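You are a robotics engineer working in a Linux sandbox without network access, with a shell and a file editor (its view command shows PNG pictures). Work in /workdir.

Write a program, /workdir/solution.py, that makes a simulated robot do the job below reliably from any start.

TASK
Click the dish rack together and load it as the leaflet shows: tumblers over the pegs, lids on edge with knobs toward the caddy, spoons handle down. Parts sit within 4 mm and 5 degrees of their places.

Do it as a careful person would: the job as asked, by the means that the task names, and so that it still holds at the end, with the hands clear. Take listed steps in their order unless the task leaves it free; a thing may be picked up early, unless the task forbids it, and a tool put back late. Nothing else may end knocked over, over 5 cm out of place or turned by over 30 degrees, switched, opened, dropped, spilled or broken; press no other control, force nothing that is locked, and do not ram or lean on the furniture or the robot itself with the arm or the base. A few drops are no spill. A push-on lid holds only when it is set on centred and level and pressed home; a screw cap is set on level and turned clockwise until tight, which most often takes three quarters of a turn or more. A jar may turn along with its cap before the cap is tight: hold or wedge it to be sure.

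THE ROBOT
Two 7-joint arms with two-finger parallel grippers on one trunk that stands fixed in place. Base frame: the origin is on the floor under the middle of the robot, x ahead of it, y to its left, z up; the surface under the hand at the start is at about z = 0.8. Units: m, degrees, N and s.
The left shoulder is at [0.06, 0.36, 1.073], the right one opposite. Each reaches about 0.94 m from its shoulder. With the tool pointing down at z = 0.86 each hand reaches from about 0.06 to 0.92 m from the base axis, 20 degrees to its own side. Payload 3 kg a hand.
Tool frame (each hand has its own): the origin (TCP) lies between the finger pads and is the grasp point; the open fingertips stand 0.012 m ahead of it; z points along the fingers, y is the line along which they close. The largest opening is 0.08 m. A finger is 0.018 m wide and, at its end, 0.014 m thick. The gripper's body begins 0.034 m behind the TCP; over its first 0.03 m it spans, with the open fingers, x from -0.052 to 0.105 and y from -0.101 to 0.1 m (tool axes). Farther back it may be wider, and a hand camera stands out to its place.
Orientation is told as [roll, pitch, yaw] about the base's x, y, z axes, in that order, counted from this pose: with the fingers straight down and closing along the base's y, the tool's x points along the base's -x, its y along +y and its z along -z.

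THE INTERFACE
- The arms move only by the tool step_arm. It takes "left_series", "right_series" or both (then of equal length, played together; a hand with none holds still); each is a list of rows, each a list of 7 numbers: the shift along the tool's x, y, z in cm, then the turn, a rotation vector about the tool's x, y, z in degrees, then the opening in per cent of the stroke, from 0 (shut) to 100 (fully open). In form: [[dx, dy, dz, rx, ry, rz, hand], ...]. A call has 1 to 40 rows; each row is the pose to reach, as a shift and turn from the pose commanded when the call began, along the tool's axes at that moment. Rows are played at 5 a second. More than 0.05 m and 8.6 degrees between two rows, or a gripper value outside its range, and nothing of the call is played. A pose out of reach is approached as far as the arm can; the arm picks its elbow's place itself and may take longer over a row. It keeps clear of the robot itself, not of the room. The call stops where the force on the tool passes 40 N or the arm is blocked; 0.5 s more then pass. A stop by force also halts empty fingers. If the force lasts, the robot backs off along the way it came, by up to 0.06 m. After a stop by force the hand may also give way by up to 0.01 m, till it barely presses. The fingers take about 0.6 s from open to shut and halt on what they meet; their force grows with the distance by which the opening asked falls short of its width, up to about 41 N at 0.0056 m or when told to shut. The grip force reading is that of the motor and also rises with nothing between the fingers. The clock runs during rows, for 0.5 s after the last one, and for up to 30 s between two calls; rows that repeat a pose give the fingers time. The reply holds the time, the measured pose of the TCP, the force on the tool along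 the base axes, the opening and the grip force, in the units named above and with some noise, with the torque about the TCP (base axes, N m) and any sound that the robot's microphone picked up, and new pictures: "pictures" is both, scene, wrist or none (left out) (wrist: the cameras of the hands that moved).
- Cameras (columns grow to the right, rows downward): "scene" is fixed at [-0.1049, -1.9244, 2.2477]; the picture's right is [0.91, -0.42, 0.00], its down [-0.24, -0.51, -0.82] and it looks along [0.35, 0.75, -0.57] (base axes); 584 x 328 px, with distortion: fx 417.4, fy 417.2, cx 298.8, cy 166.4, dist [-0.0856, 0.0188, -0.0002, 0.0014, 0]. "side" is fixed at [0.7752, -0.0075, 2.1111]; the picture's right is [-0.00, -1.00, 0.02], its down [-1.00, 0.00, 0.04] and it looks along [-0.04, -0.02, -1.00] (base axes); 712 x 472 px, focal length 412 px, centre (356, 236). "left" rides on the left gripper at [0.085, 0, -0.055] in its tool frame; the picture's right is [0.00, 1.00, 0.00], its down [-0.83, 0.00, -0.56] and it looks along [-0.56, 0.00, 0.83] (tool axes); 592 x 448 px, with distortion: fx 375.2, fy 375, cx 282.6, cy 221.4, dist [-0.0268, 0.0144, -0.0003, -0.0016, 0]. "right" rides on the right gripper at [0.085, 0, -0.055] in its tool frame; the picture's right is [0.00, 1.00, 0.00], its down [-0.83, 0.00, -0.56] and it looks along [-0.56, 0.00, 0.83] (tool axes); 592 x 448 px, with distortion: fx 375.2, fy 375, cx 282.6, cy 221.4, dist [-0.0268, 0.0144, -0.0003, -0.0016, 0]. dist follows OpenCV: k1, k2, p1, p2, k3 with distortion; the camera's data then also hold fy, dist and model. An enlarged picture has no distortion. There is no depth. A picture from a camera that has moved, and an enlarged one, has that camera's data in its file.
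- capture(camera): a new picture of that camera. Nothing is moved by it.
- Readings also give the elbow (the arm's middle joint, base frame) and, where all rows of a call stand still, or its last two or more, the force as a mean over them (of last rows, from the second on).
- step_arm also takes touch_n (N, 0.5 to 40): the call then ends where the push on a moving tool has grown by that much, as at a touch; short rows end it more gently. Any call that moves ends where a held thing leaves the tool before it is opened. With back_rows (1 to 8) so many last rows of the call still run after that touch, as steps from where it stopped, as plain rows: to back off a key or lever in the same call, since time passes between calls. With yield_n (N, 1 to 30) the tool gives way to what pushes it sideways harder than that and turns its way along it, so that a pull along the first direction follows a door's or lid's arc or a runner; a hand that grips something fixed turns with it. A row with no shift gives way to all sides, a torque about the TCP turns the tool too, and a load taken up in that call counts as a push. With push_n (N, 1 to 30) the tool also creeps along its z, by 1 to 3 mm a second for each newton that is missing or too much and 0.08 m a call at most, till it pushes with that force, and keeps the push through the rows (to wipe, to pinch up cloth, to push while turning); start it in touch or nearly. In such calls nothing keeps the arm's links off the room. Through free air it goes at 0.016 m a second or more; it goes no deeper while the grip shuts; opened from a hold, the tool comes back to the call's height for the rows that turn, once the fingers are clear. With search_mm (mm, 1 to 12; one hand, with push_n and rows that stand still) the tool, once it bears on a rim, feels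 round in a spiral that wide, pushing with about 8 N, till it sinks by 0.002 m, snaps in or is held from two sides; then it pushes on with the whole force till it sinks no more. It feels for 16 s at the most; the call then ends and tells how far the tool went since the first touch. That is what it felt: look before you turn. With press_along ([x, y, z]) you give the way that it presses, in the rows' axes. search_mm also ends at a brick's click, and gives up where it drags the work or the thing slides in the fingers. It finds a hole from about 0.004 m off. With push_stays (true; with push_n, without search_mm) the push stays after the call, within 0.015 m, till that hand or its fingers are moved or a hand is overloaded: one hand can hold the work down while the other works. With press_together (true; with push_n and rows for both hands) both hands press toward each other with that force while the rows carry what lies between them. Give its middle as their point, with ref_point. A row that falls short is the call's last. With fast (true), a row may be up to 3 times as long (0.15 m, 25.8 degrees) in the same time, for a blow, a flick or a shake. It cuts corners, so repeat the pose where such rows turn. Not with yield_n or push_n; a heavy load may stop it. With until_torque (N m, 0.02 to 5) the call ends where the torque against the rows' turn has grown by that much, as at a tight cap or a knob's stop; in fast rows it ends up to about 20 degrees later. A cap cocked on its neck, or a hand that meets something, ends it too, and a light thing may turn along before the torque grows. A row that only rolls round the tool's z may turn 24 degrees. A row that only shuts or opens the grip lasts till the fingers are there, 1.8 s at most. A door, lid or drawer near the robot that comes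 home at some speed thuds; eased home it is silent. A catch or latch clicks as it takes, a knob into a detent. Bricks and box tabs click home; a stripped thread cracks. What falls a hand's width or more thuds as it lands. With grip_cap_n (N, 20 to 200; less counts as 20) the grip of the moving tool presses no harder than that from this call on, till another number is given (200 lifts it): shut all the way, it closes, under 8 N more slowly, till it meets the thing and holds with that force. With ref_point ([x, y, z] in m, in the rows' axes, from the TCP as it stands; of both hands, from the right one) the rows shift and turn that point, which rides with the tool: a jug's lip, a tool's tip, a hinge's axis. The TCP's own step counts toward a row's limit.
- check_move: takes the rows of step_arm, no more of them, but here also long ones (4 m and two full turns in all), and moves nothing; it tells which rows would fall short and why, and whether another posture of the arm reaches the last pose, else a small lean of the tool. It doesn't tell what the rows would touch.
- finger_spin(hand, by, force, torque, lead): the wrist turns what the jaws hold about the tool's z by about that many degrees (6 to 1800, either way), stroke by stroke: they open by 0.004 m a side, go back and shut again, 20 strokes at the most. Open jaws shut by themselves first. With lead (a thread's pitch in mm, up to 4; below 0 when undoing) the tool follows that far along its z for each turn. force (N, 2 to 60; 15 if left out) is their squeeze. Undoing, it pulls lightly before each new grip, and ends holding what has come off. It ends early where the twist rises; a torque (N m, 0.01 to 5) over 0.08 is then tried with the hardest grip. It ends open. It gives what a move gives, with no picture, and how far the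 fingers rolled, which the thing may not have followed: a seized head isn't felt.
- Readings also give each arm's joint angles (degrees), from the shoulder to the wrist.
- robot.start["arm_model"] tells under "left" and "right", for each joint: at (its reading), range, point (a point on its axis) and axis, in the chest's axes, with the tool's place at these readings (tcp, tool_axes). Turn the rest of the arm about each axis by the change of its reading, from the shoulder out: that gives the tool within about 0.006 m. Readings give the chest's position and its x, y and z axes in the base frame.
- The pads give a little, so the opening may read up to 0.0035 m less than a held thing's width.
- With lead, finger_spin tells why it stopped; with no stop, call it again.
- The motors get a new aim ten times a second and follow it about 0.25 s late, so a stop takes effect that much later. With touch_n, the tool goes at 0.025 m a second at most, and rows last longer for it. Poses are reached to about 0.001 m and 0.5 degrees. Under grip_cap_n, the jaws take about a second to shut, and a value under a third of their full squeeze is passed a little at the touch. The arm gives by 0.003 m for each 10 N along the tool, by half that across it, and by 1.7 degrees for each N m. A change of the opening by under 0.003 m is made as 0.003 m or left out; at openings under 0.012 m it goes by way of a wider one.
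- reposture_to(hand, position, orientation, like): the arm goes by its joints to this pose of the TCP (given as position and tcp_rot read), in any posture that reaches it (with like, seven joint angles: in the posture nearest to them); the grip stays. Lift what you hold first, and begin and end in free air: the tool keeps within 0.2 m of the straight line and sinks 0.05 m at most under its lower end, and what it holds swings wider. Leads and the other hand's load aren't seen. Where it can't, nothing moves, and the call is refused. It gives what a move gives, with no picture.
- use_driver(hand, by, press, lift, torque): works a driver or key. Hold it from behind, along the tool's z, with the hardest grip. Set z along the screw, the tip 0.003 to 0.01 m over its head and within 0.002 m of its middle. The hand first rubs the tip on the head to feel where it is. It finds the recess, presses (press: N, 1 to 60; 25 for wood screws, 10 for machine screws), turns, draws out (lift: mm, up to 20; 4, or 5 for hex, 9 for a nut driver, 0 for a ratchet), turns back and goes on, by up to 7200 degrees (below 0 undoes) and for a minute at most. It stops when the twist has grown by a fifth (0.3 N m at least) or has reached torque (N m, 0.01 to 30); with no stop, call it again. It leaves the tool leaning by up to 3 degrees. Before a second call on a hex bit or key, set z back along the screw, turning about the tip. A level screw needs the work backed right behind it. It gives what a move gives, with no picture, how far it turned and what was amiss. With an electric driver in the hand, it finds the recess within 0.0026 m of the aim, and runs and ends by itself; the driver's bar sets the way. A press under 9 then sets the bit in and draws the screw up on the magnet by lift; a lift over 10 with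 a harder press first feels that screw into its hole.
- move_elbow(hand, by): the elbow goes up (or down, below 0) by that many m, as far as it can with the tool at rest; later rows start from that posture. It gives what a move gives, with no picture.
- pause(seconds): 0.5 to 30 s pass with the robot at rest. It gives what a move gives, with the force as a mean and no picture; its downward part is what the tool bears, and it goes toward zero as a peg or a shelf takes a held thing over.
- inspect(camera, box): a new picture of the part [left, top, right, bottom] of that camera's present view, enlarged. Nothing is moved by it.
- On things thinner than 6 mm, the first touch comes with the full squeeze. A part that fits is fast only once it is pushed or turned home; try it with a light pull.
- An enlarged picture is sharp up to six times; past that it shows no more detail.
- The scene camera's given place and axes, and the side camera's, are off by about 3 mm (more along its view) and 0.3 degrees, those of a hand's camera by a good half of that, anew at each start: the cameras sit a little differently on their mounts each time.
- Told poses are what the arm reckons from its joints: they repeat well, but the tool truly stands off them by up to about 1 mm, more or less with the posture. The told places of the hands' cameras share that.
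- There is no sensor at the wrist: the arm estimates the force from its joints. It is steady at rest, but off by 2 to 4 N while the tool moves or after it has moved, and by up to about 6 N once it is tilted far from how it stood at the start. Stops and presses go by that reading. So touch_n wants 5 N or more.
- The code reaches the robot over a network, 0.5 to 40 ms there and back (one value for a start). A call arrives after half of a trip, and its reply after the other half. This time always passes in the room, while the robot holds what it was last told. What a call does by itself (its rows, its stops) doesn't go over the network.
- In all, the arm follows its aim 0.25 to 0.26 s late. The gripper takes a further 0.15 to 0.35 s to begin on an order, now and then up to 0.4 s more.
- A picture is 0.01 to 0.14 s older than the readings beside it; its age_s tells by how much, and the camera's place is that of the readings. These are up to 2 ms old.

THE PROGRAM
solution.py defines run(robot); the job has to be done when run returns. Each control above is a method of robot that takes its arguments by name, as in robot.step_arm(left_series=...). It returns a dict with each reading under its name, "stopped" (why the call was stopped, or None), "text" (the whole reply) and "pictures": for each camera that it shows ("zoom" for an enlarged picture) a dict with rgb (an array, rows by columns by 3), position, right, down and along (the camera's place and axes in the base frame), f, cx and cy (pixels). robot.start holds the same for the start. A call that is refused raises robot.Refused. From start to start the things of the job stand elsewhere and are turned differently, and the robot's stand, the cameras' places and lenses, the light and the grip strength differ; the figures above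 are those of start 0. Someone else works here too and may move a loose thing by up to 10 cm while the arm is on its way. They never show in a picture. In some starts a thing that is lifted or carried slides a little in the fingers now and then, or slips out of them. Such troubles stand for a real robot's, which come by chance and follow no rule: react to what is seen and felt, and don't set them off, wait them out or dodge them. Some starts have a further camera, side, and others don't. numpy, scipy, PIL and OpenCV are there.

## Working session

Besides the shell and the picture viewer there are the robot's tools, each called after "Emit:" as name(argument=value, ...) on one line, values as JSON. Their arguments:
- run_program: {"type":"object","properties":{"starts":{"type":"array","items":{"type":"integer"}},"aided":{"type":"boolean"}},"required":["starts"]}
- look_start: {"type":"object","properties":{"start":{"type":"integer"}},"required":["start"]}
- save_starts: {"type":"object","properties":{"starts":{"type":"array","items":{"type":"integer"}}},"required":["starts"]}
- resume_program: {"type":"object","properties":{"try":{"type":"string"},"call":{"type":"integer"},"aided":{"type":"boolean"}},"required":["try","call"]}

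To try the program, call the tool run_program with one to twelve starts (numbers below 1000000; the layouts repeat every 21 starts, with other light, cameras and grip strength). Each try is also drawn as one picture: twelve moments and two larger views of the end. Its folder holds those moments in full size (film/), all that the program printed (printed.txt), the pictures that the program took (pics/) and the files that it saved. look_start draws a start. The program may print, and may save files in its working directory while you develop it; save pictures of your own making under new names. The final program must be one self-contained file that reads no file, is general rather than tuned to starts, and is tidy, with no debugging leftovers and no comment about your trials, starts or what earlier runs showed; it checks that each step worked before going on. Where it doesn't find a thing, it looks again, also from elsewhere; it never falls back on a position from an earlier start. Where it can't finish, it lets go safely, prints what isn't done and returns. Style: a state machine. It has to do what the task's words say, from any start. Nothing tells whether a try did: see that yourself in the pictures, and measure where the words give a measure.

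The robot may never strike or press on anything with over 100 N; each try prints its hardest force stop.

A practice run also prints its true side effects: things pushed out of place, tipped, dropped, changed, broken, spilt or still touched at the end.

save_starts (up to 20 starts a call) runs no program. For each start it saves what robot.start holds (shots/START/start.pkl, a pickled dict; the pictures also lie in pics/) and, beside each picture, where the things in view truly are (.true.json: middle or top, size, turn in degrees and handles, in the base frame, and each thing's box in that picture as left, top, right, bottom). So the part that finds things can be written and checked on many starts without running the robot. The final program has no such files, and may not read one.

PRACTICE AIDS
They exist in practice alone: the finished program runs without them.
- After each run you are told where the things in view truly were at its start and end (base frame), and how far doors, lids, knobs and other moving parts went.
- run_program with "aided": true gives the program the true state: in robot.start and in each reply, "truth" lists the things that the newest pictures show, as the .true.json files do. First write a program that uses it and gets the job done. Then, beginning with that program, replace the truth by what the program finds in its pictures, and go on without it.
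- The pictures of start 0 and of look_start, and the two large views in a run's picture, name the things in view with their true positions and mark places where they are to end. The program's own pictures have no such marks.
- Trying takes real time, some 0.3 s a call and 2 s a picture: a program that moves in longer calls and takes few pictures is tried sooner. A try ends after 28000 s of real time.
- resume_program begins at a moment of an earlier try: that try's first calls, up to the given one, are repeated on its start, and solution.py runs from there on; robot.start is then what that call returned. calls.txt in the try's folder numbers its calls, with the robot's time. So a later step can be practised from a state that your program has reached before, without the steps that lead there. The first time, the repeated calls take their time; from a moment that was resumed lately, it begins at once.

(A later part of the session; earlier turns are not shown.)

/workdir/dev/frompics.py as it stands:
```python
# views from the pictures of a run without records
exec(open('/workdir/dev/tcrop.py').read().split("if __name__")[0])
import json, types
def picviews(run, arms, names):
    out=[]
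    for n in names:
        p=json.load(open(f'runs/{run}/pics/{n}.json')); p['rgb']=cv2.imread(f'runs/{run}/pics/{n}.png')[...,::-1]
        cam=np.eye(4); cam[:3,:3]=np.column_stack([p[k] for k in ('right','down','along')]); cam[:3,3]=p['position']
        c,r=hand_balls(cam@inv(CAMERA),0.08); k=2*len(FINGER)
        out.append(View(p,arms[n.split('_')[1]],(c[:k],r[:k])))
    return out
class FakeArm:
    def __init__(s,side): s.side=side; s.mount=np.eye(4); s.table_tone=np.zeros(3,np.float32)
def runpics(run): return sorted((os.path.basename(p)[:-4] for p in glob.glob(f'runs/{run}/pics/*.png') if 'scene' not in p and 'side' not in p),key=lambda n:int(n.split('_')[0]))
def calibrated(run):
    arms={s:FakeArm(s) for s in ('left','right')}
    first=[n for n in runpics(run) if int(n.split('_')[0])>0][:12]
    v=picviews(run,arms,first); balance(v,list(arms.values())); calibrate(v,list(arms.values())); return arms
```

View /workdir/v/d.png

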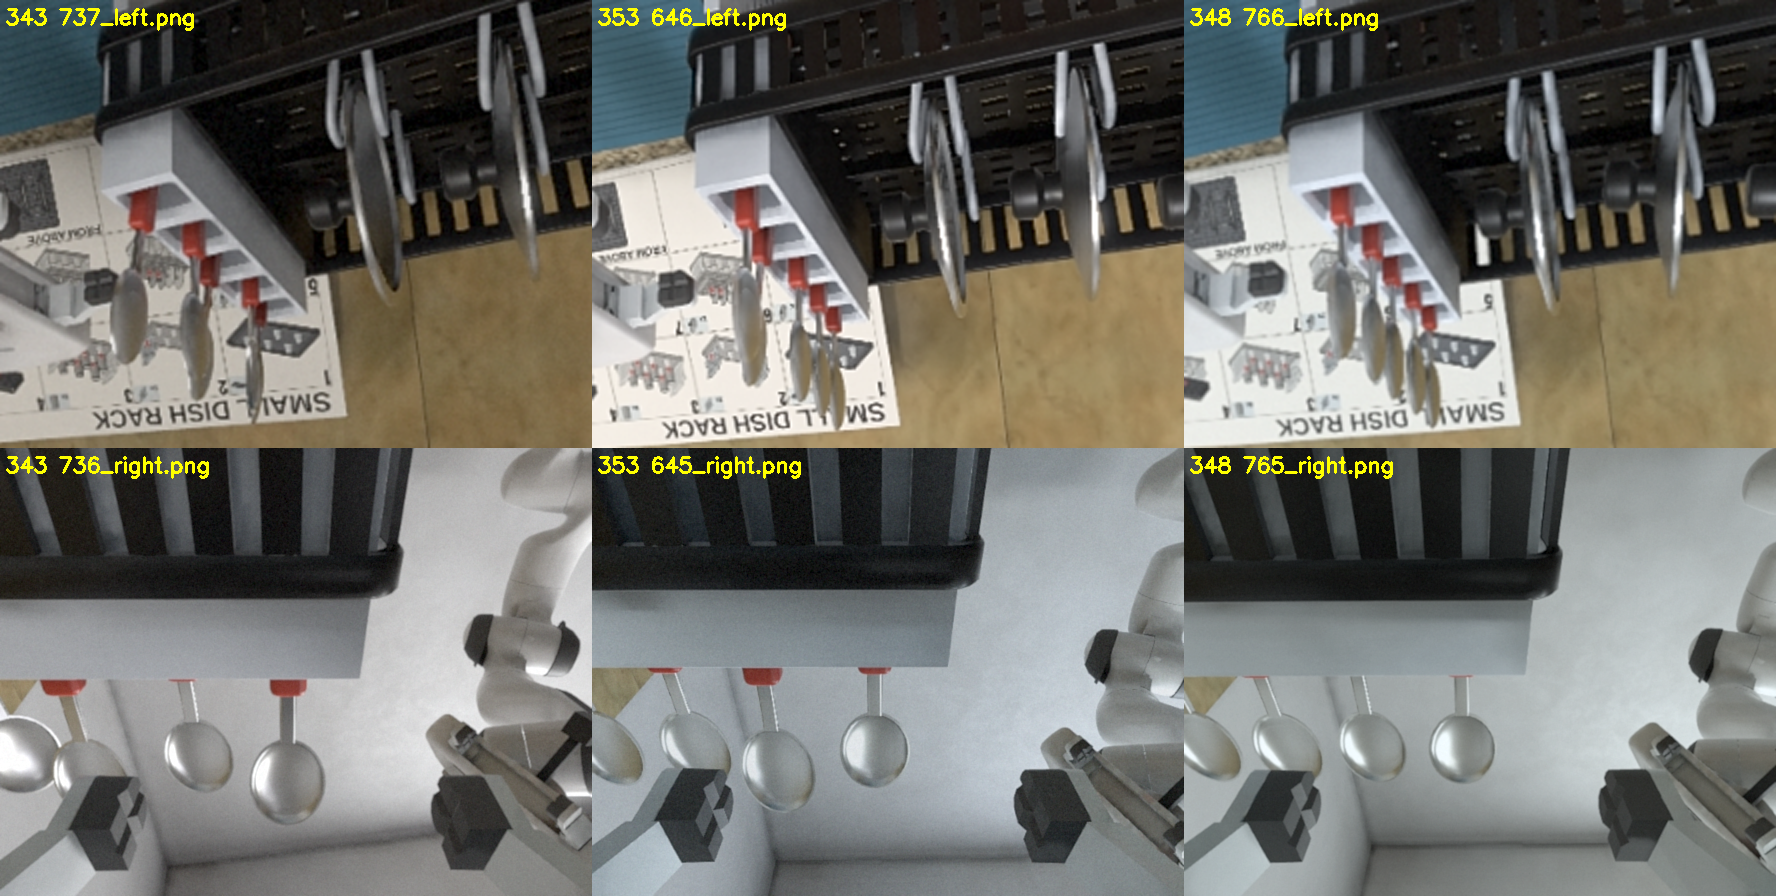

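View /workdir/v/c.png

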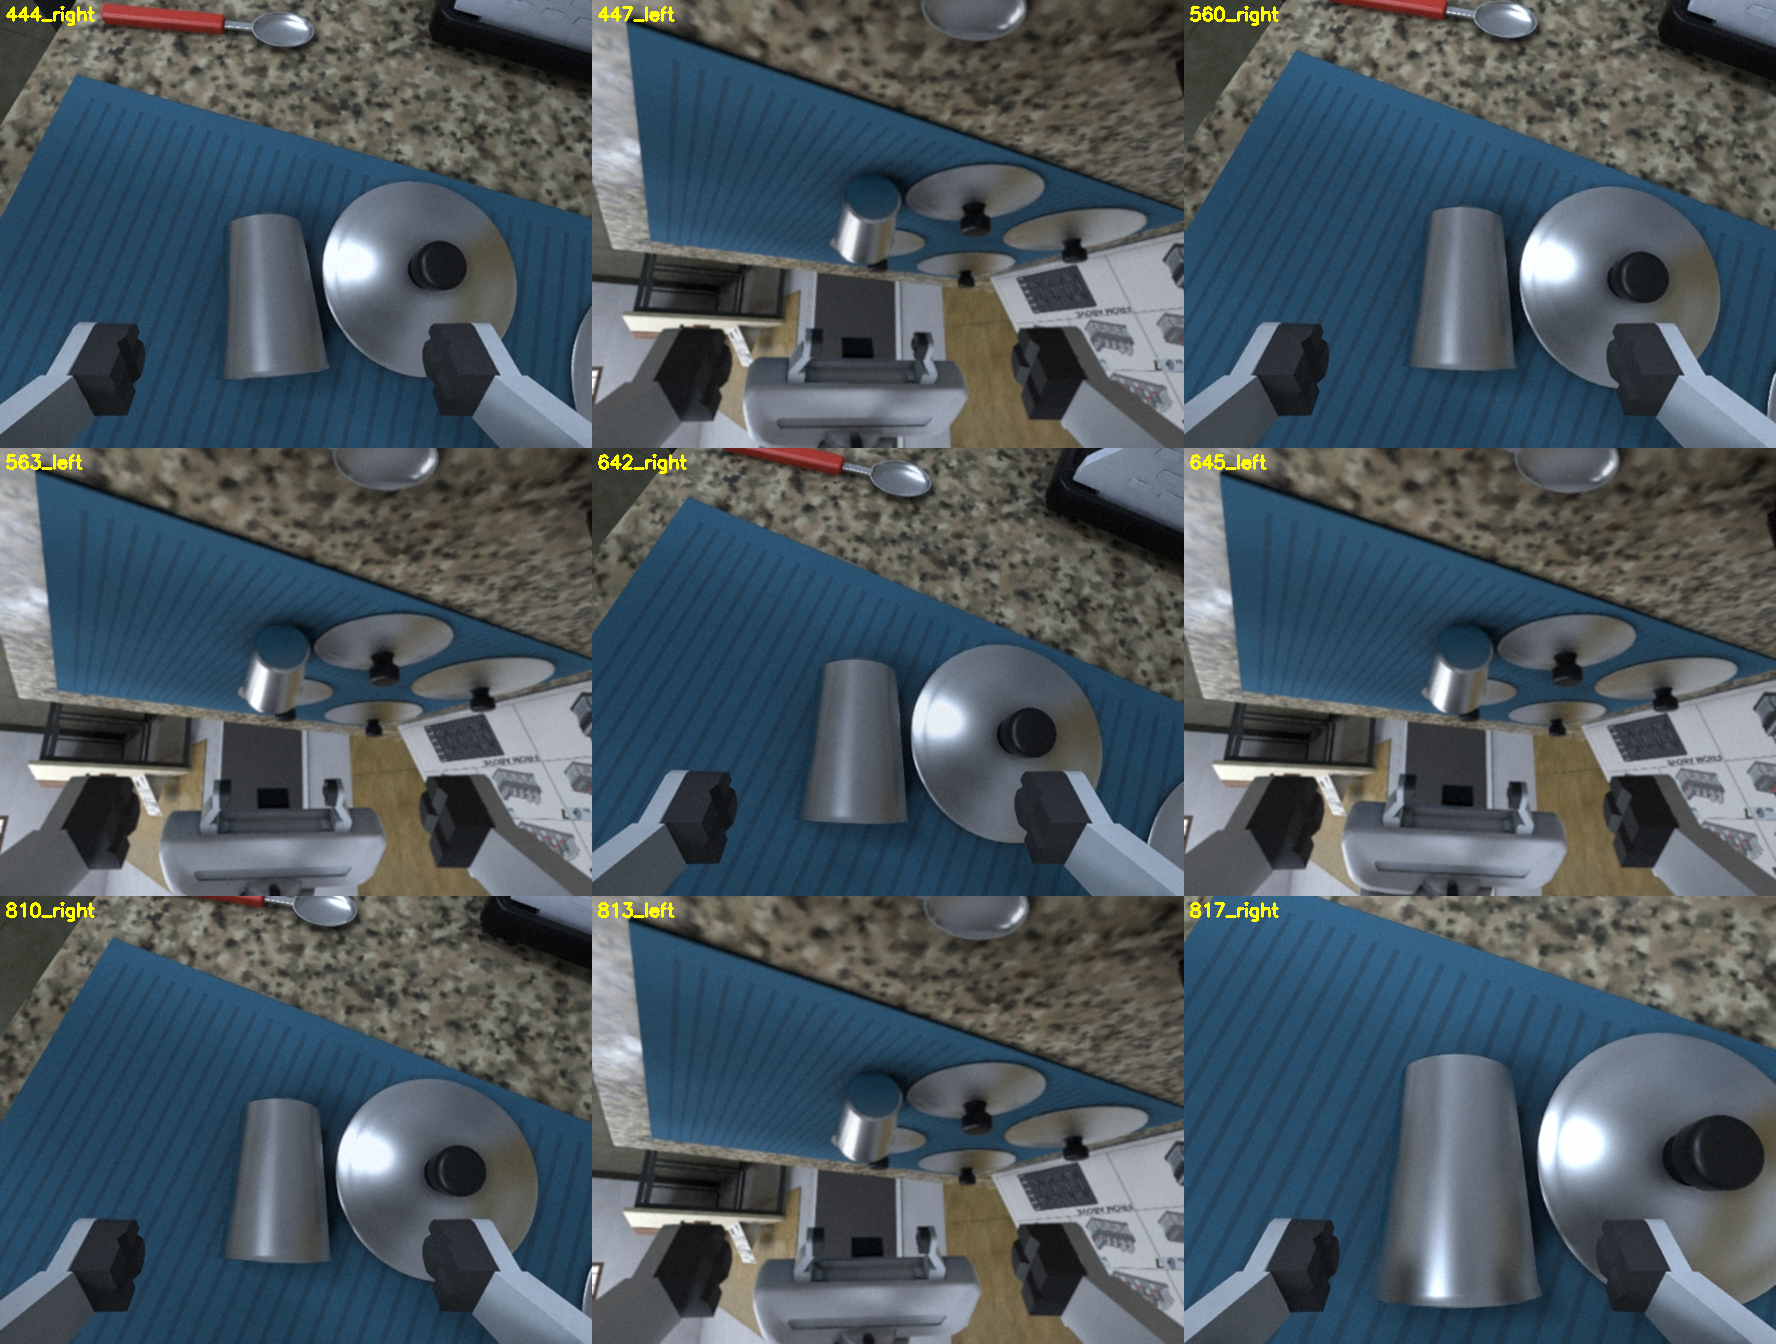

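```bash
cd /workdir && cat src/15_parts.py
```

```text
# ---------------------------------------------------------------- the parts

@dataclass(frozen=True)
class Stuff:
    """A material: its ranges of the three tones, and the mix of red, green and blue that falls across its edge."""
    ranges: tuple
    edge: tuple = None

    def likeness(self, tones):
        low, high = np.array(self.ranges, np.float32).T
        return np.clip(0.5 + np.minimum(tones - low, high - tones) / (0.35, 0.14, 0.14), 0, 1).min(-1)


PALE = Stuff(((-0.2, 9), (0.18, 0.75), (-9, 0.3)), (0, 0, 1))
BLACK = Stuff(((-9, -0.65), (0.1, 0.8), (-9, 0.3)), (-0.33, -0.33, -0.33))
STEEL = Stuff(((-0.55, 9), (0.15, 0.75), (-9, 0.3)))
RED = Stuff(((-9, 9), (-9, 0), (0.55, 9)), (1, -1, 0))
BLUE = Stuff(((-9, 9), (0.75, 9), (-9, 0)), (-1, 0, 1))
MIRROR = Stuff(())


@dataclass
class Grip:
    """A tool pose in the thing's frame, the width it closes on, the opening to come with, and a handicap.

    An edge that lies too low to be taken squarely is taken by one of the grip's scoops: the jaws shut on it aslant,
    and as the hand goes on by the scoop's heave, the thing swings up about its far side into the square grip.
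    """
    T: np.ndarray
    width: float
    opening: float
    cost: float = 0.0
    scoops: list = ()
    heave: tuple = (0.0, 0.0, 0.0)


@dataclass(eq=False)
class Rest:
    """A way to lie on the table: the pose over a point of it and the turns to look for.

    A fall may have marks and a proof of its own; if it has no turns, it is looked for in any pose.
    """
    T: np.ndarray
    yaws: tuple = ()
    marks: list = ()
    proof: float = 0.65


@dataclass(eq=False)
class Kind:
    """A type of thing.

    Marks are its visible pieces by stuff, and the screen is what of itself may hide them. It is first looked for in
    its rests and, once dropped, as it looks in its falls. Its grips bring it to its seat; spare grips only serve to
    pass it to the other hand. Unless steady, it stands only in a holder. Turned about its z by any of twins it is the
    same. Proof is the share of its contour that the pictures must bear out. It sinks into its seat by depth; the empty
    hand waits hover away from it. If it has a core, only that tells two of them apart, as the rest may nest. Its
    comb, if any, is rows of points that lie by turns in a mouth and on a rib.
    """
    name: str
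    solid: Solid
    marks: list = ()
    rests: list = ()
    grips: list = ()
    twins: tuple = (0, 180)
    proof: float = 0.5
    depth: float = 0.0
    hover: float = 0.1
    screen: Solid = None
    falls: list = (Rest(pose()),)
    spares: list = ()
    steady: bool = True
    core: Solid = None
    comb: np.ndarray = None

    @property
    def lift(self):
        return max(self.depth + 0.035, 0.05)

    def distinct(self, poses):
        """The poses but those in which it lies much as in an earlier one."""
        kept, corners = [], self.solid.skin[::5]
        for T in poses:
            if not kept or norm(carry(self.alike(kept), corners) - carry(T, corners), axis=2).max(1).min() > 0.02:
                kept.append(T)
        return kept

    def alike(self, places):
        """The poses, for each of these, in which it fills the same room."""
        return (np.array(places)[:, None] @ np.array([pose(rz=turn) for turn in self.twins])).reshape(-1, 4, 4)


@dataclass(eq=False)
class Thing:
    kind: Kind
    T: np.ndarray

    @property
    def middle(self):
        return carry(self.T, self.kind.solid.middle)

    @property
    def foot(self):
        return np.r_[self.middle[:2], carry(self.T, self.kind.solid.corners)[:, 2].min()]

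    @property
    def fallen(self):
        """Whether it lies otherwise than in one of its rests on the table."""
        upright = any(angle(self.T[2, :3], rest.T[2, :3]) < 8 for rest in self.kind.rests)
        return not upright or self.foot[2] > TABLE + 0.011

    @property
    def screens(self):
        return [Thing(Kind("screen", self.kind.screen), self.T)] if self.kind.screen else []

    def hides(self, eye, points):
        T = inv(self.T)
        return self.kind.solid.hides(carry(T, eye), carry(T, points))

    def touches(self, other, within):
        return other.kind.solid.distance(carry(inv(other.T) @ self.T, self.kind.solid.skin), within).min() < within

    def doubles(self, other):
        """Whether it would stand inside the other, or fill much the same room as another of its kind."""
        solid, T = other.kind.solid, inv(other.T) @ self.T
        if other.kind is not self.kind:
            return solid.distance(carry(T, [self.kind.solid.middle]), 0.01)[0] < -0.004
        solid = self.kind.core or solid
        boxed = np.abs(carry(T, solid.skin) - solid.middle) < (solid.high - solid.low) / 2 + 0.004
        return boxed.all(1).mean() > 0.2


def pinches(point, azimuth, tilts, width, opening, cost=0.0, rise=0.0):
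    """Grips at a point in mm that close across the azimuth and lean along it, with the camera on either side."""
    return [Grip(raised(tool(np.array(point) / 1000, azimuth, tilt, flipped), rise * abs(math.sin(math.radians(tilt)))),
                 width / 1000, opening / 1000, cost + (tilt / 50) ** 2) for tilt in tilts for flipped in (False, True)]


def edge_grips(pieces, edges, across, thickness, bite, cost=2.0):
    """Grips over a thin edge, for pairs of a point on it and the way in; the fingers reach past it by bite (mm)."""
    grips, width = [], thickness / 1000
    for (point, inward), side in itertools.product(edges, (-1, 1)):
        T = pose(*np.divide(point, 1000))
        T[:3, 2], T[:3, 0] = unit(inward), unit(np.cross(across, inward)) * side
        T[:3, 1] = np.cross(T[:3, 2], T[:3, 0])
        square, corners = T @ pose(z=bite / 1000 - FINGERTIP), carry(inv(T), np.vstack(pieces))
        grips.append(Grip(square, width, width + 0.016, cost, []))
        for skew in (-65, -55, -42, -25, 25, 42, 55, 65):
            low, turn = np.sign(skew) * side, pose(rx=-skew * side)
            gape = bite / 1000 * math.tan(math.radians(abs(skew))) + width / math.cos(math.radians(skew))
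            catch = T @ pose(y=low * width / 2) @ turn @ pose(0, -low * gape / 2, bite / 1000 - FINGERTIP)
            pivot = T @ pose(*corners[np.argmax(low * corners @ turn[1, :3])])
            heave = (pivot @ turn @ inv(pivot) @ square - catch)[:3, 3]
            if gape < 0.071:
                grips[-1].scoops.append(Grip(catch, gape, gape + 0.009, cost + (skew / 30) ** 2, (), heave))
    return grips


def handle_grips(side, width, holds):
    """Grips across a spoon's handle from one of its sides, for triples of stand-off, height (mm) and tilt."""
    return [Grip(pose(rz=side) @ pose(0, y / 1000, z / 1000, rx=90 - tilt) @ pose(rz=turn), width / 1000, 0.03,
                 (92 - z) / 50) for turn in (-90, 90) for y, z, tilt in holds]


def tray(x, y, floor, top, side, end):
    """A floor and four walls, of which side and end are the thicknesses."""
    walls = ([(sorted((s * x, s * (x - side))), y) for s in (-1, 1)]
             + [(x, sorted((s * y, s * (y - end)))) for s in (-1, 1)])
    return [block(x, y, floor)] + [block(*wall, (floor[0], top), min(side, end) / 4) for wall in walls]


def rounded(x, y, radius, profile):
    """A box with rounded corners from (inset, height) pairs in mm."""
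    return np.vstack([lathe([(radius - inset, z) for inset, z in profile], sx * (x - radius), sy * (y - radius), 16)
                      for sx in (-1, 1) for sy in (-1, 1)])


def lid(name, radius):
    def shape(sides):
        dome = [(radius - 2, 0), (radius, 2), (radius, 3.8), (0.85 * radius, 6), (0.7 * radius, 8),
                (0.4 * radius, 11.6), (10, 13.5)]
        return [lathe(profile, sides=sides) for profile in (dome, [(10.7, 13.5), (8.6, 17.4)], [(8.6, 17.4), (8.6, 22)],
                                                            [(8.6, 21), (13.1, 24.7), (13.1, 36.2), (10, 38)])]

    grips = [Grip(tool((-0.004, 0, 0.029), 0, tilt), 0.026, 0.046, ((tilt - 34) / 10) ** 2)
             for tilt in (26, 30, 33, 35)]
    return Kind(name, Solid(shape(16)), [(shape(48), STEEL), (shape(32)[1:], BLACK)], [Rest(pose(), (0,))], grips,
                ROUND, proof=0.65, depth=0.036, screen=Solid([lathe([(radius - 4, 1), (radius - 4, 2.5)])]),
                falls=[Rest(pose(), (), [(shape(48), STEEL), (shape(32)[1:], Stuff((), BLACK.edge))])],
                spares=edge_grips(shape(16), [((radius, 0, 2.5), (-1, 0, 0.06))], (0.06, 0, 1), 5, 14))


ROUND = tuple(range(0, 360, 15))
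HALF_TURN, FULL_TURN = tuple(range(0, 180, 3)), tuple(range(0, 360, 4))
PEGS = [(x, y) for x in (48, -48) for y in (100, 0, -100)]
PEG = [(19.2, 14), (12.3, 53.6), (8.3, 58.8)]
PANEL_EDGE = [(80, -18), (80, 0), (100, 0), (100, 12), (96, 18), (88, 31), (85, 39), (84, 46), (84, 64), (85, 71),
              (88, 79), (96, 92), (100, 98), (100, 110), (60, 110), (60, 121), (57, 124)]
PANEL_HOLDS = [((x, 0, z), (dx, 0, dz)) for x, z, dx, dz in (
    (45, 124, 0, -1), (45, 124, -1, -2), (45, 124, 1, -2), (0, -18, 0, 1), (60, -18, 0, 1),
    (60, -18, -1, 2), (60, -18, 1, 2), (84, 55, -1, 0), (85, 60, -2, -1), (85, 50, -2, 1), (96, 108, -1, -1),
    (98, 102, -2, -1), (88, 110, -1, -3), (96, 2, -1, 1), (98, 8, -2, 1))]
CADDY_HOLDS = [((x, 0, z), (dx, 0, dz)) for x, z, dx, dz in (
    (0, 0, 0, 1), (60, 0, 0, 1), (60, 85, 0, -1), (102.5, 42, -1, 0), (96, 78, -1, -1), (96, 7, -1, 1))]
LID_SLOTS = (146, 76, 6, -64)
HOOP = [(24, 19), (27.5, 60.5), (29.5, 64.4), (33.3, 67.1), (43.5, 67.1), (47.4, 64.2), (48.9, 60.6), (54.1, 19)]
HOOPS = [rod for y in LID_SLOTS for side in (-1, 1) for foot, flare in ((8.2, 0), (-6, -7.5))
         for rod in wire([(side * x, y + foot + flare * (z - 19) / 48, z) for x, z in HOOP], 2.4)]
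CUP, CUP_FOOT = [(28.8, 0), (22, 78), (20, 80)], [(22.2, 76.5), (22.1, 77.7), (19.5, 80)]
CRATE = block(102.5, 18.5, (0, 85))
BOWL = carry(pose(0, 0.001, 0.1355, rx=90), lathe([(22.5, -0.5), (22.5, 1), (12, 5)]) * (15.5 / 22.5, 1, 1))
WEDGE = np.array([(x, y, z) for x, z in ((-8, 0), (117, 310), (217, 0)) for y in (-500, 8)]) / 1000
SWINGS = (-30, -15, 0, 15, 30)

BASE = Kind("base", Solid(tray(110, 180, (0, 14), 30, 5, 21) + [lathe(PEG, x, y, 8) for x, y in PEGS], 0.025),
            [([lathe(PEG, x, y, 16) for x, y in PEGS], PALE),
             ([rounded(110, 180, 12, [(2, 7.5), (0, 9.5), (0, 28.3), (2, 30.3)])], BLACK)],
            [Rest(pose(), HALF_TURN)],
            [grip for y, tilts, cost in ((0, SWINGS, 0), (0, (-42, 42), 3), (35, (30, 42), 5), (-35, (-30, -42), 5))
             for grip in pinches((107.5, -y, 28), 90, tilts, 5, 24, cost, rise=0.009)], proof=0.65)
PANEL = Kind("panel", Solid(slabs(PANEL_EDGE, 5), 0.02), [(slabs(PANEL_EDGE, 4.5), PALE)],
             [Rest(pose(z=0.024), HALF_TURN)], pinches((0, 0, 114), 0, SWINGS, 10, 34)
             + edge_grips(slabs(PANEL_EDGE, 5), [((0, 0, 124), (0, 0, -1))], (0, 1, 0), 10, 16),
             depth=0.018, falls=[Rest(pose(0, 0.053, 0.005, rx=90))],
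             spares=[grip for bite, cost in ((16, 2), (10, 8))
                     for grip in edge_grips(slabs(PANEL_EDGE, 5), PANEL_HOLDS, (0, 1, 0), 10, bite, cost)],
             steady=False)
HOLDER = Kind("panel holder", Solid([block(90, 55, (0, 21))]))
BASKET = Kind("basket", Solid(tray(110, 180, (0, 19), 75, 7, 6) + [block(105, (-135, -131), (19, 69))]
                              + [block(sorted((s * 22, s * 56)), (y - 16, y + 11), (19, 70))
                                 for s in (-1, 1) for y in LID_SLOTS], 0.025),
              [(HOOPS, PALE),
               ([rounded(109.7, 179.7, 10, [(2, z), (0, z + 2), (0, z + 6), (2, z + 8)]) for z in (14, 67)]
                + [rounded(108, 178, 10, [(0, 16), (0, 70)]), block(67, (162, 177), (0, 14)),
                   block(67, (-177, -162), (0, 14))], BLACK)],
              [Rest(pose(), HALF_TURN), Rest(pose(rz=180), HALF_TURN)],
              [grip for x in (-107, 107) for y in (0, -35, 35)
               for grip in pinches((x, y, 60), 90, SWINGS, 5, 30, cost=abs(y) / 10, rise=0.008)], (0,),
              proof=0.72, depth=0.016, screen=Solid(tray(103, 173, (0, 1), 72, 1, 1)[1:]))
TUMBLER = Kind("tumbler", Solid(hollow(CUP, 2.5)), [([lathe(CUP)], MIRROR), ([lathe(CUP_FOOT)], STEEL)],
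               [Rest(pose(), (0,))],
               pinches((0, 0, 67), 0, (0, 12, 24, 36), 46, 74) + pinches((0, 0, 64), 0, (50, 64), 47, 74, cost=2),
               ROUND, depth=0.045, screen=Solid([lathe([(27, 1), (20.5, 76)], sides=12)]),
               falls=[Rest(pose(-0.04, 0, 0.0287, ry=95), (), [([lathe(CUP)], STEEL), ([lathe(CUP_FOOT)], MIRROR)],
                           proof=0.42),
                      Rest(pose(z=0.014), (0,), proof=0.55)],
               spares=[replace(grip, cost=2) for z, tilts in ((28, (65, 90, 115)), (14, (140, 160, 180)))
                       for grip in pinches((0, 0, z), 0, tilts, 57.6 - 0.175 * z, 74)]
               + edge_grips([lathe(CUP)], [((27.5, 0, 0), (-0.087, 0, 1))], (1, 0, 0.087), 2.5, 16, cost=10))
LARGE_LID, SMALL_LID = lid("large lid", 75), lid("small lid", 60)
CADDY = Kind("caddy", Solid([block(102.5, sorted((s * 13, s * 18.5)), (0, 85)) for s in (-1, 1)]
                            + [block((max(x - 7, -102.5), min(x + 7, 102.5)), 13, (0, 85))
                               for x in range(-100, 101, 40)], 0.015),
             [([CRATE], PALE)], [Rest(pose(), HALF_TURN)],
             pinches((20, 0, 82), 90, (-12, 0, 12), 14, 22) + pinches((60, 0, 82), 90, (-12, 0, 12), 14, 22, cost=0.3)
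             + pinches((0, 0, 74), 0, SWINGS, 37, 62) + pinches((-60, 0, 76), 0, (30, 45), 37, 56, cost=3),
             proof=0.8, depth=0.056, screen=Solid([block(102, 18, (0.5, 84.5))]),
             falls=[Rest(pose(0, 0.042, 0.0185, rx=90))],
             comb=np.array([[(x, y, 85) for x in range(-80, 81, 20)] for y in (0, -8, 8)]) / 1000,
             spares=edge_grips([CRATE], [((x, 15.75, 85), (0, 0, -1)) for x in range(-80, 81, 40)], (0, 1, 0), 5.5, 13)
             + edge_grips([CRATE], CADDY_HOLDS, (0, 1, 0), 37, 18))
SPOON = Kind("spoon", Solid([block(6.5, 5, (0, 92)), block(3, 2, (92, 113)), block(15.5, 4, (113, 158), 3)], 0.01),
             [([block(6.4, 4.7, (0, 92), 1.9)], RED), ([BOWL], STEEL)], [Rest(pose(0, 0.079, 0.005, rx=90), FULL_TURN)],
             handle_grips(0, 12, ((9, 92, 0), (9, 50, 0), (12, 50, 30), (12, 25, 30), (12, 70, -30))),
             (0,), depth=0.08, hover=0.055, falls=[Rest(pose(0, 0.079, 0.005, rx=90), proof=0.55)],
             spares=[grip for side, width in ((90, 9), (180, 12), (270, 9))
                     for grip in handle_grips(side, width, ((9, 20, 0), (11, 30, 30), (11, 15, 30), (12, 25, 50)))],
             core=Solid([block(5, 3, (0, 92))], 0.004))
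MAT = Kind("mat", Solid([block(260, 190, (0, 4))], 0.05))
STAND = Kind("leaflet on its stand", Solid([WEDGE], 0.05), [([WEDGE], STEEL)])
UNSEEN = Kind("unseen things", Solid([block((380, 1200), (-900, 640), (0, 160)),
                                      block((950, 1200), (-900, -100), (0, 320))], 0.3))


@dataclass(eq=False)
class Seat:
    """A place in the leaflet: a pose on the thing in another seat.

    Counted from it, entries are the poses that the hand may aim for and leans those that a thing may settle in.
    Play is how far off it may end, or reserve times that if two attempts did no better; a panel is in once it has
    clicked.
    """
    name: str
    kind: Kind
    carrier: "Seat" = None
    offset: np.ndarray = None
    entries: list = ()
    play: tuple = (0.0035, 4.0)
    leans: tuple = (pose(),)
    reserve: float = 1.0
    thing: Thing = None
    attempts: int = 0
    clicked: bool = False

    @property
    def T(self):
        return self.carrier.thing.T @ self.offset

    def miss(self, thing):
        """How far the thing's middle is from its place, and by how much it is turned."""
        turn = (angle(thing.T[:3, 2], self.T[:3, 2]) if self.kind.twins is ROUND
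                else min(apart(thing.T, self.T @ lean)[1] for lean in self.leans))
        return norm(thing.middle - carry(self.T, self.kind.solid.middle)), turn

    def handicap(self, T):
        """A thing that may go in under any turn is best set as the leaflet draws it."""
        return apart(T, self.T)[1] / 3 if len(self.entries) > 1 else 0.0

    def takes(self, thing):
        play = np.multiply(self.play, self.reserve if self.attempts > 2 else 1)
        return self.clicked if self.kind is PANEL else (self.miss(thing) < play).all()


def lid_seat(number, basket):
    """A lid stands on two rails. It is set down with its foot well forward, so that it settles nearly upright."""
    kind, height = (LARGE_LID, 0.0985) if number < 3 else (SMALL_LID, 0.0813)
    foot = height - 0.031
    entry = pose(0, -foot - 0.001, 0.003, rx=-2) @ pose(y=foot)
    leans = [pose(0, -foot, ahead, rx=turn) @ pose(y=foot) for ahead, turn in ((0, 3), (-0.005, 10), (0.001, -7))]
    leans += [pose(side, 0.006) @ leans[0] for side in (-0.038, 0.038)]
    return Seat(f"lid {number}", kind, basket, pose(0, LID_SLOTS[number - 1] / 1000, height, rx=90), [entry],
                (0.007, 7.5), leans, reserve=2)


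def spoon_seat(number, caddy):
    """A spoon stands loosely in its compartment: it may lean any way, and its bowl may face sideways."""
    leans = [pose(rx=rx, ry=ry) @ pose(rz=turn) for turn in (0, 90)
             for rx, ry in ((0, 0), (6, 0), (-6, 0), (0, 5), (0, -5), (7, 6), (7, -6), (-7, 6), (-7, -6))]
    entries = [pose(z=z, rz=turn) for z, turns in ((0.001, (0, -2, -4)), (0.003, (-10, -20)), (0.014, (-21, -34)))
               for turn in turns]
    return Seat(f"spoon {number}", SPOON, caddy, pose(0.12 - 0.04 * number, 0, 0.005, rz=180), entries, (0.018, 45.0),
                leans)


def leaflet():
    """The seats in the order in which they are filled. The caddy's bay is at the basket's -y end."""
    home = [pose(z=-0.003)]
    base = Seat("base", BASE)
    basket = Seat("basket", BASKET, base, pose(z=0.142), home)
    caddy = Seat("caddy", CADDY, basket, pose(0, -0.155, 0.019), home)
    return [base,
            *(Seat(f"end panel {n}", PANEL, base, pose(0, y, 0.032), home) for n, y in enumerate((0.168, -0.168), 1)),
            *(Seat(f"tumbler {n}", TUMBLER, base, pose(x / 1000, y / 1000, 0.014), home)
              for n, (x, y) in enumerate(PEGS, 1)),
            basket, *(lid_seat(n, basket) for n in range(1, 5)),
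            caddy, *(spoon_seat(n, caddy) for n in range(1, 6))]
```

```bash
cd /workdir && cat dev/scene.py dev/t412.py dev/t413.py; sed -n 380,470p runs/060_start347/calls.txt | cut -c1-150; ls runs/060_start347; ls runs/060_start347/pics | grep png | sort -n | tr '\n' ' '
```

```text
# rebuild a job from the pictures of a run without records: job=scene(run, base xy yaw, filled seats, last n pictures)
exec(open('/workdir/dev/frompics.py').read())
import resource
def peak(): return resource.getrusage(resource.RUSAGE_SELF).ru_maxrss//1024
def first_things(run,arms):
    path=f'/tmp/first_{run}.pkl'
    if not os.path.exists(path):
        sc=Scan(picviews(run,arms,[n for n in runpics(run) if int(n.split('_')[0])>0][:12])); sc.find_furnishings()
        for kind in SEARCH_ORDER: sc.find(kind,sum(s.kind is kind for s in leaflet()))
        p=[t.T for t in sc.known if t.kind is PANEL]
        sc.known.append(Thing(HOLDER, pose(*sum(p)[:2, 3] / 2, TABLE, rz=heading(p[0]))))
        pickle.dump([(t.kind.name,t.T) for t in sc.known],open(path,'wb'))
    return [Thing(KINDS[k],T) for k,T in pickle.load(open(path,'rb'))]
def scene(run,base,filled,names,spot):
    arms=calibrated(run); first=first_things(run,arms)
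    start=pickle.load(open('shots/%d/start.pkl'%(int(run.split('start')[1])%21),'rb'))
    job=Job(types.SimpleNamespace(start=start,Refused=KeyError)); seats=job.seats
    seats[0].thing=Thing(BASE,pose(base[0],base[1],TABLE,rz=base[2]))
    for s in seats[1:filled]: s.thing=Thing(s.kind,s.T)
    job.cell.things=job.rack+[t for t in first if t.kind in (MAT,STAND,HOLDER)]
    views=picviews(run,arms,names); job.tour=lambda: views; job.surveys=1; job.in_doubt=True; job.last_seen=np.array(spot)
    print('before',peak(),'MB'); t=time.time(); job.survey(); print('survey %.0fs'%(time.time()-t),peak(),'MB')
    print(*[f'{x.kind.name}{R1(x.middle)}{heading(x.T):.0f}{" z"+R1(x.T[:3,2],1) if x.fallen else ""};' for x in job.cell.things if x not in job.rack],*['MISSING '+k.name for k in SEARCH_ORDER if job.missing(k)])
    return job,views
exec(open('/workdir/dev/scene.py').read())
run='047_start339'; names=runpics(run)
_refit=Scan.refit; TRACE=[]
def refit(s,kind,fall,T):
    out=_refit(s,kind,fall,T); TRACE.append(out); return out
Scan.refit=refit
job,views=scene(run,tuple(map(float,sys.argv[1:4])),14,[n for n in names if 498<=int(n.split('_')[0])<=530],(0.6,0.4))
for p,l,t in TRACE[-9:]: print('%.2f'%p,l,R1(t.middle),R1(t.T[:3,2],1))
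pickle.dump([pack(v) for v in views] if 'pack' in globals() else None,open('/tmp/v.pkl','wb'))
t=time.time()
try:
    job.choose(); m=job.move
    while m: print(m.arm.side,'%.1f'%m.cost,R1(m.grip.T[:3,3]),R1(m.grip.T[:3,2],1),R1(m.end[:3,3]), 'heave',R1(m.take.heave) if m.take else ''); m=m.onward
except Trouble as e: print(e)
print(time.time()-t)
exec(open('/workdir/dev/scene.py').read())
run=sys.argv[1]; names=runpics(run); arms=calibrated(run)
views=picviews(run,arms,[n for n in names if int(sys.argv[2])<=int(n.split('_')[0])<=int(sys.argv[3])])
out=[]
for y in np.arange(-0.2,0.0,0.02):
    seats=leaflet(); seats[0].thing=Thing(BASE,pose(0.76,y,TABLE))
    for s in seats[1:10]: s.thing=Thing(s.kind,s.T)
    fr=[s.thing for s in seats[:10] if s.kind is not TUMBLER]
    m,=fit(views,[Guess(fr,LYING_SLACK)],[],reach=0.016); T=m.move@fr[0].T; out.append((m.support,T[0,3],T[1,3],heading(T)))
print(max(out))
380 578.3 s capture
381 581.2 s reposture_to
382 581.9 s step_arm
383 583.9 s reposture_to
384 584.0 s capture
385 587.5 s reposture_to
386 587.5 s capture
387 590.8 s reposture_to
388 590.9 s capture
389 592.8 s reposture_to
390 592.8 s capture
391 594.9 s reposture_to
392 594.9 s capture
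393 596.6 s reposture_to
394 596.6 s capture
395 597.9 s reposture_to
396 597.9 s capture
397 601.0 s reposture_to
398 601.0 s capture
399 603.6 s reposture_to
400 632.5 s reposture_to
401 635.5 s reposture_to
402 635.5 s capture
403 637.5 s reposture_to
404 640.0 s reposture_to
405 640.1 s capture
406 643.1 s reposture_to
407 645.9 s reposture_to
408 646.6 s step_arm
409 649.7 s reposture_to
410 651.1 s reposture_to
411 651.9 s step_arm
412 653.4 s reposture_to
413 653.4 s capture
414 657.0 s reposture_to
415 657.1 s capture
416 660.5 s reposture_to
417 660.5 s capture
418 662.3 s reposture_to
419 662.3 s capture
420 664.5 s reposture_to
421 664.6 s capture
422 666.4 s reposture_to
423 666.5 s capture
424 668.7 s reposture_to
425 669.5 s step_arm
426 671.2 s reposture_to
427 671.3 s capture
428 674.4 s reposture_to
429 674.4 s capture
430 677.7 s reposture_to
431 677.8 s capture
432 679.6 s reposture_to
433 679.7 s capture
434 681.7 s reposture_to
435 681.7 s capture
436 683.6 s reposture_to
437 683.7 s capture
438 684.7 s reposture_to
439 684.7 s capture
440 687.8 s reposture_to
441 687.9 s capture
442 689.9 s reposture_to
443 720.7 s reposture_to
444 721.4 s reposture_to
445 722.1 s step_arm
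446 723.6 s reposture_to
447 723.6 s capture
448 727.1 s reposture_to
449 727.1 s capture
450 730.6 s reposture_to
451 730.6 s capture
452 732.3 s reposture_to
453 732.3 s capture
454 734.5 s reposture_to
455 734.5 s capture
456 735.9 s reposture_to
457 736.0 s capture
458 738.3 s reposture_to
459 739.0 s step_arm
460 740.8 s reposture_to
461 740.9 s capture
462 744.2 s reposture_to
463 744.2 s capture
464 747.3 s reposture_to
465 747.3 s capture
466 749.0 s reposture_to
467 749.1 s capture
468 751.1 s reposture_to
469 751.1 s capture
470 752.9 s reposture_to
calls.txt
film
film.png
pics
printed.txt
solution.py
000_left.png 000_right.png 000_scene.png 000_side.png 006_left.png 009_left.png 011_left.png 014_left.png 016_left.png 018_left.png 023_right.png 026_right.png 028_right.png 030_right.png 033_right.png 035_right.png 040_right.png 043_right.png 050_right.png 057_right.png 061_left.png 063_left.png 073_left.png 074_right.png 076_left.png 077_right.png 094_left.png 095_right.png 099_right.png 101_right.png 112_right.png 113_left.png 115_right.png 116_left.png 131_right.png 132_left.png 136_right.png 138_right.png 147_right.png 148_left.png 151_right.png 152_left.png 158_right.png 159_left.png 164_right.png 166_right.png 176_right.png 177_left.png 180_right.png 181_left.png 187_right.png 188_left.png 193_right.png 195_right.png 204_right.png 205_left.png 207_right.png 208_left.png 214_right.png 215_left.png 220_right.png 222_right.png 232_right.png 233_left.png 235_right.png 236_left.png 243_right.png 244_left.png 248_right.png 250_right.png 262_left.png 264_left.png 266_left.png 268_left.png 271_left.png 273_left.png 277_right.png 279_right.png 281_right.png 283_right.png 286_right.png 288_right.png 290_right.png 292_right.png 297_right.png 299_right.png 312_left.png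 314_left.png 316_left.png 318_left.png 320_left.png 322_left.png 326_right.png 329_right.png 331_right.png 333_right.png 335_right.png 337_right.png 339_right.png 341_right.png 346_right.png 348_right.png 357_right.png 358_left.png 360_right.png 361_left.png 368_right.png 369_left.png 374_left.png 376_left.png 378_left.png 380_left.png 383_left.png 385_left.png 389_right.png 391_right.png 393_right.png 395_right.png 397_right.png 399_right.png 401_right.png 403_right.png 410_left.png 412_left.png 414_left.png 416_left.png 418_left.png 420_left.png 424_right.png 426_right.png 428_right.png 430_right.png 433_right.png 435_right.png 437_right.png 439_right.png 444_right.png 447_left.png 455_left.png 457_left.png 459_left.png 461_left.png 463_left.png 466_left.png 470_right.png 472_right.png 474_right.png 476_right.png 478_right.png 480_right.png 482_right.png 484_right.png 491_left.png 493_left.png 495_left.png 497_left.png 499_left.png 501_left.png 505_right.png 507_right.png 509_right.png 511_right.png 513_right.png 515_right.png 517_right.png 519_right.png 526_left.png 528_left.png 530_left.png 533_left.png 535_left.png 537_left.png 541_right.png 543_right.png 545_right.png 547_right.png 549_right.png 551_right.png 553_right.png 555_right.png 560_right.png 563_left.png 571_left.png 573_left.png 575_left.png 577_left.png 579_left.png 581_left.png 585_right.png 587_right.png 590_right.png 592_right.png 594_right.png 596_right.png 598_right.png 600_right.png 606_left.png 611_left.png 613_left.png 615_left.png 617_left.png 619_left.png 623_right.png 625_right.png 627_right.png 629_right.png 631_right.png 633_right.png 635_right.png 637_right.png 642_right.png 645_left.png 653_left.png 655_left.png 657_left.png 659_left.png 661_left.png 663_left.png 667_right.png 669_right.png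 671_right.png 673_right.png 675_right.png 677_right.png 679_right.png 682_right.png 686_right.png 689_left.png 697_left.png 699_left.png 702_left.png 704_left.png 706_left.png 708_left.png 712_right.png 714_right.png 716_right.png 718_right.png 720_right.png 722_right.png 724_right.png 726_right.png 733_left.png 735_left.png 737_left.png 739_left.png 741_left.png 743_left.png 747_right.png 749_right.png 751_right.png 753_right.png 755_right.png 757_right.png 759_right.png 761_right.png 766_right.png 769_left.png 777_left.png 779_left.png 781_left.png 783_left.png 785_left.png 787_left.png 791_right.png 793_right.png 795_right.png 797_right.png 799_right.png 801_right.png 803_right.png 805_right.png 810_right.png 813_left.png 817_right.png 826_left.png 828_left.png 830_left.png 832_left.png 834_left.png 836_left.png 840_right.png 842_right.png 844_right.png 846_right.png 848_right.png 850_right.png 852_right.png 854_right.png 861_left.png 863_left.png 865_left.png 867_left.png 869_left.png 871_left.png 875_right.png 877_right.png 879_right.png 881_right.png 883_right.png 885_right.png 887_right.png 889_right.png 895_left.png 898_left.png 900_left.png 902_left.png 904_left.png 906_left.png 910_right.png 912_right.png 914_right.png 916_right.png 918_right.png 920_right.png 922_right.png 924_right.png 
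```

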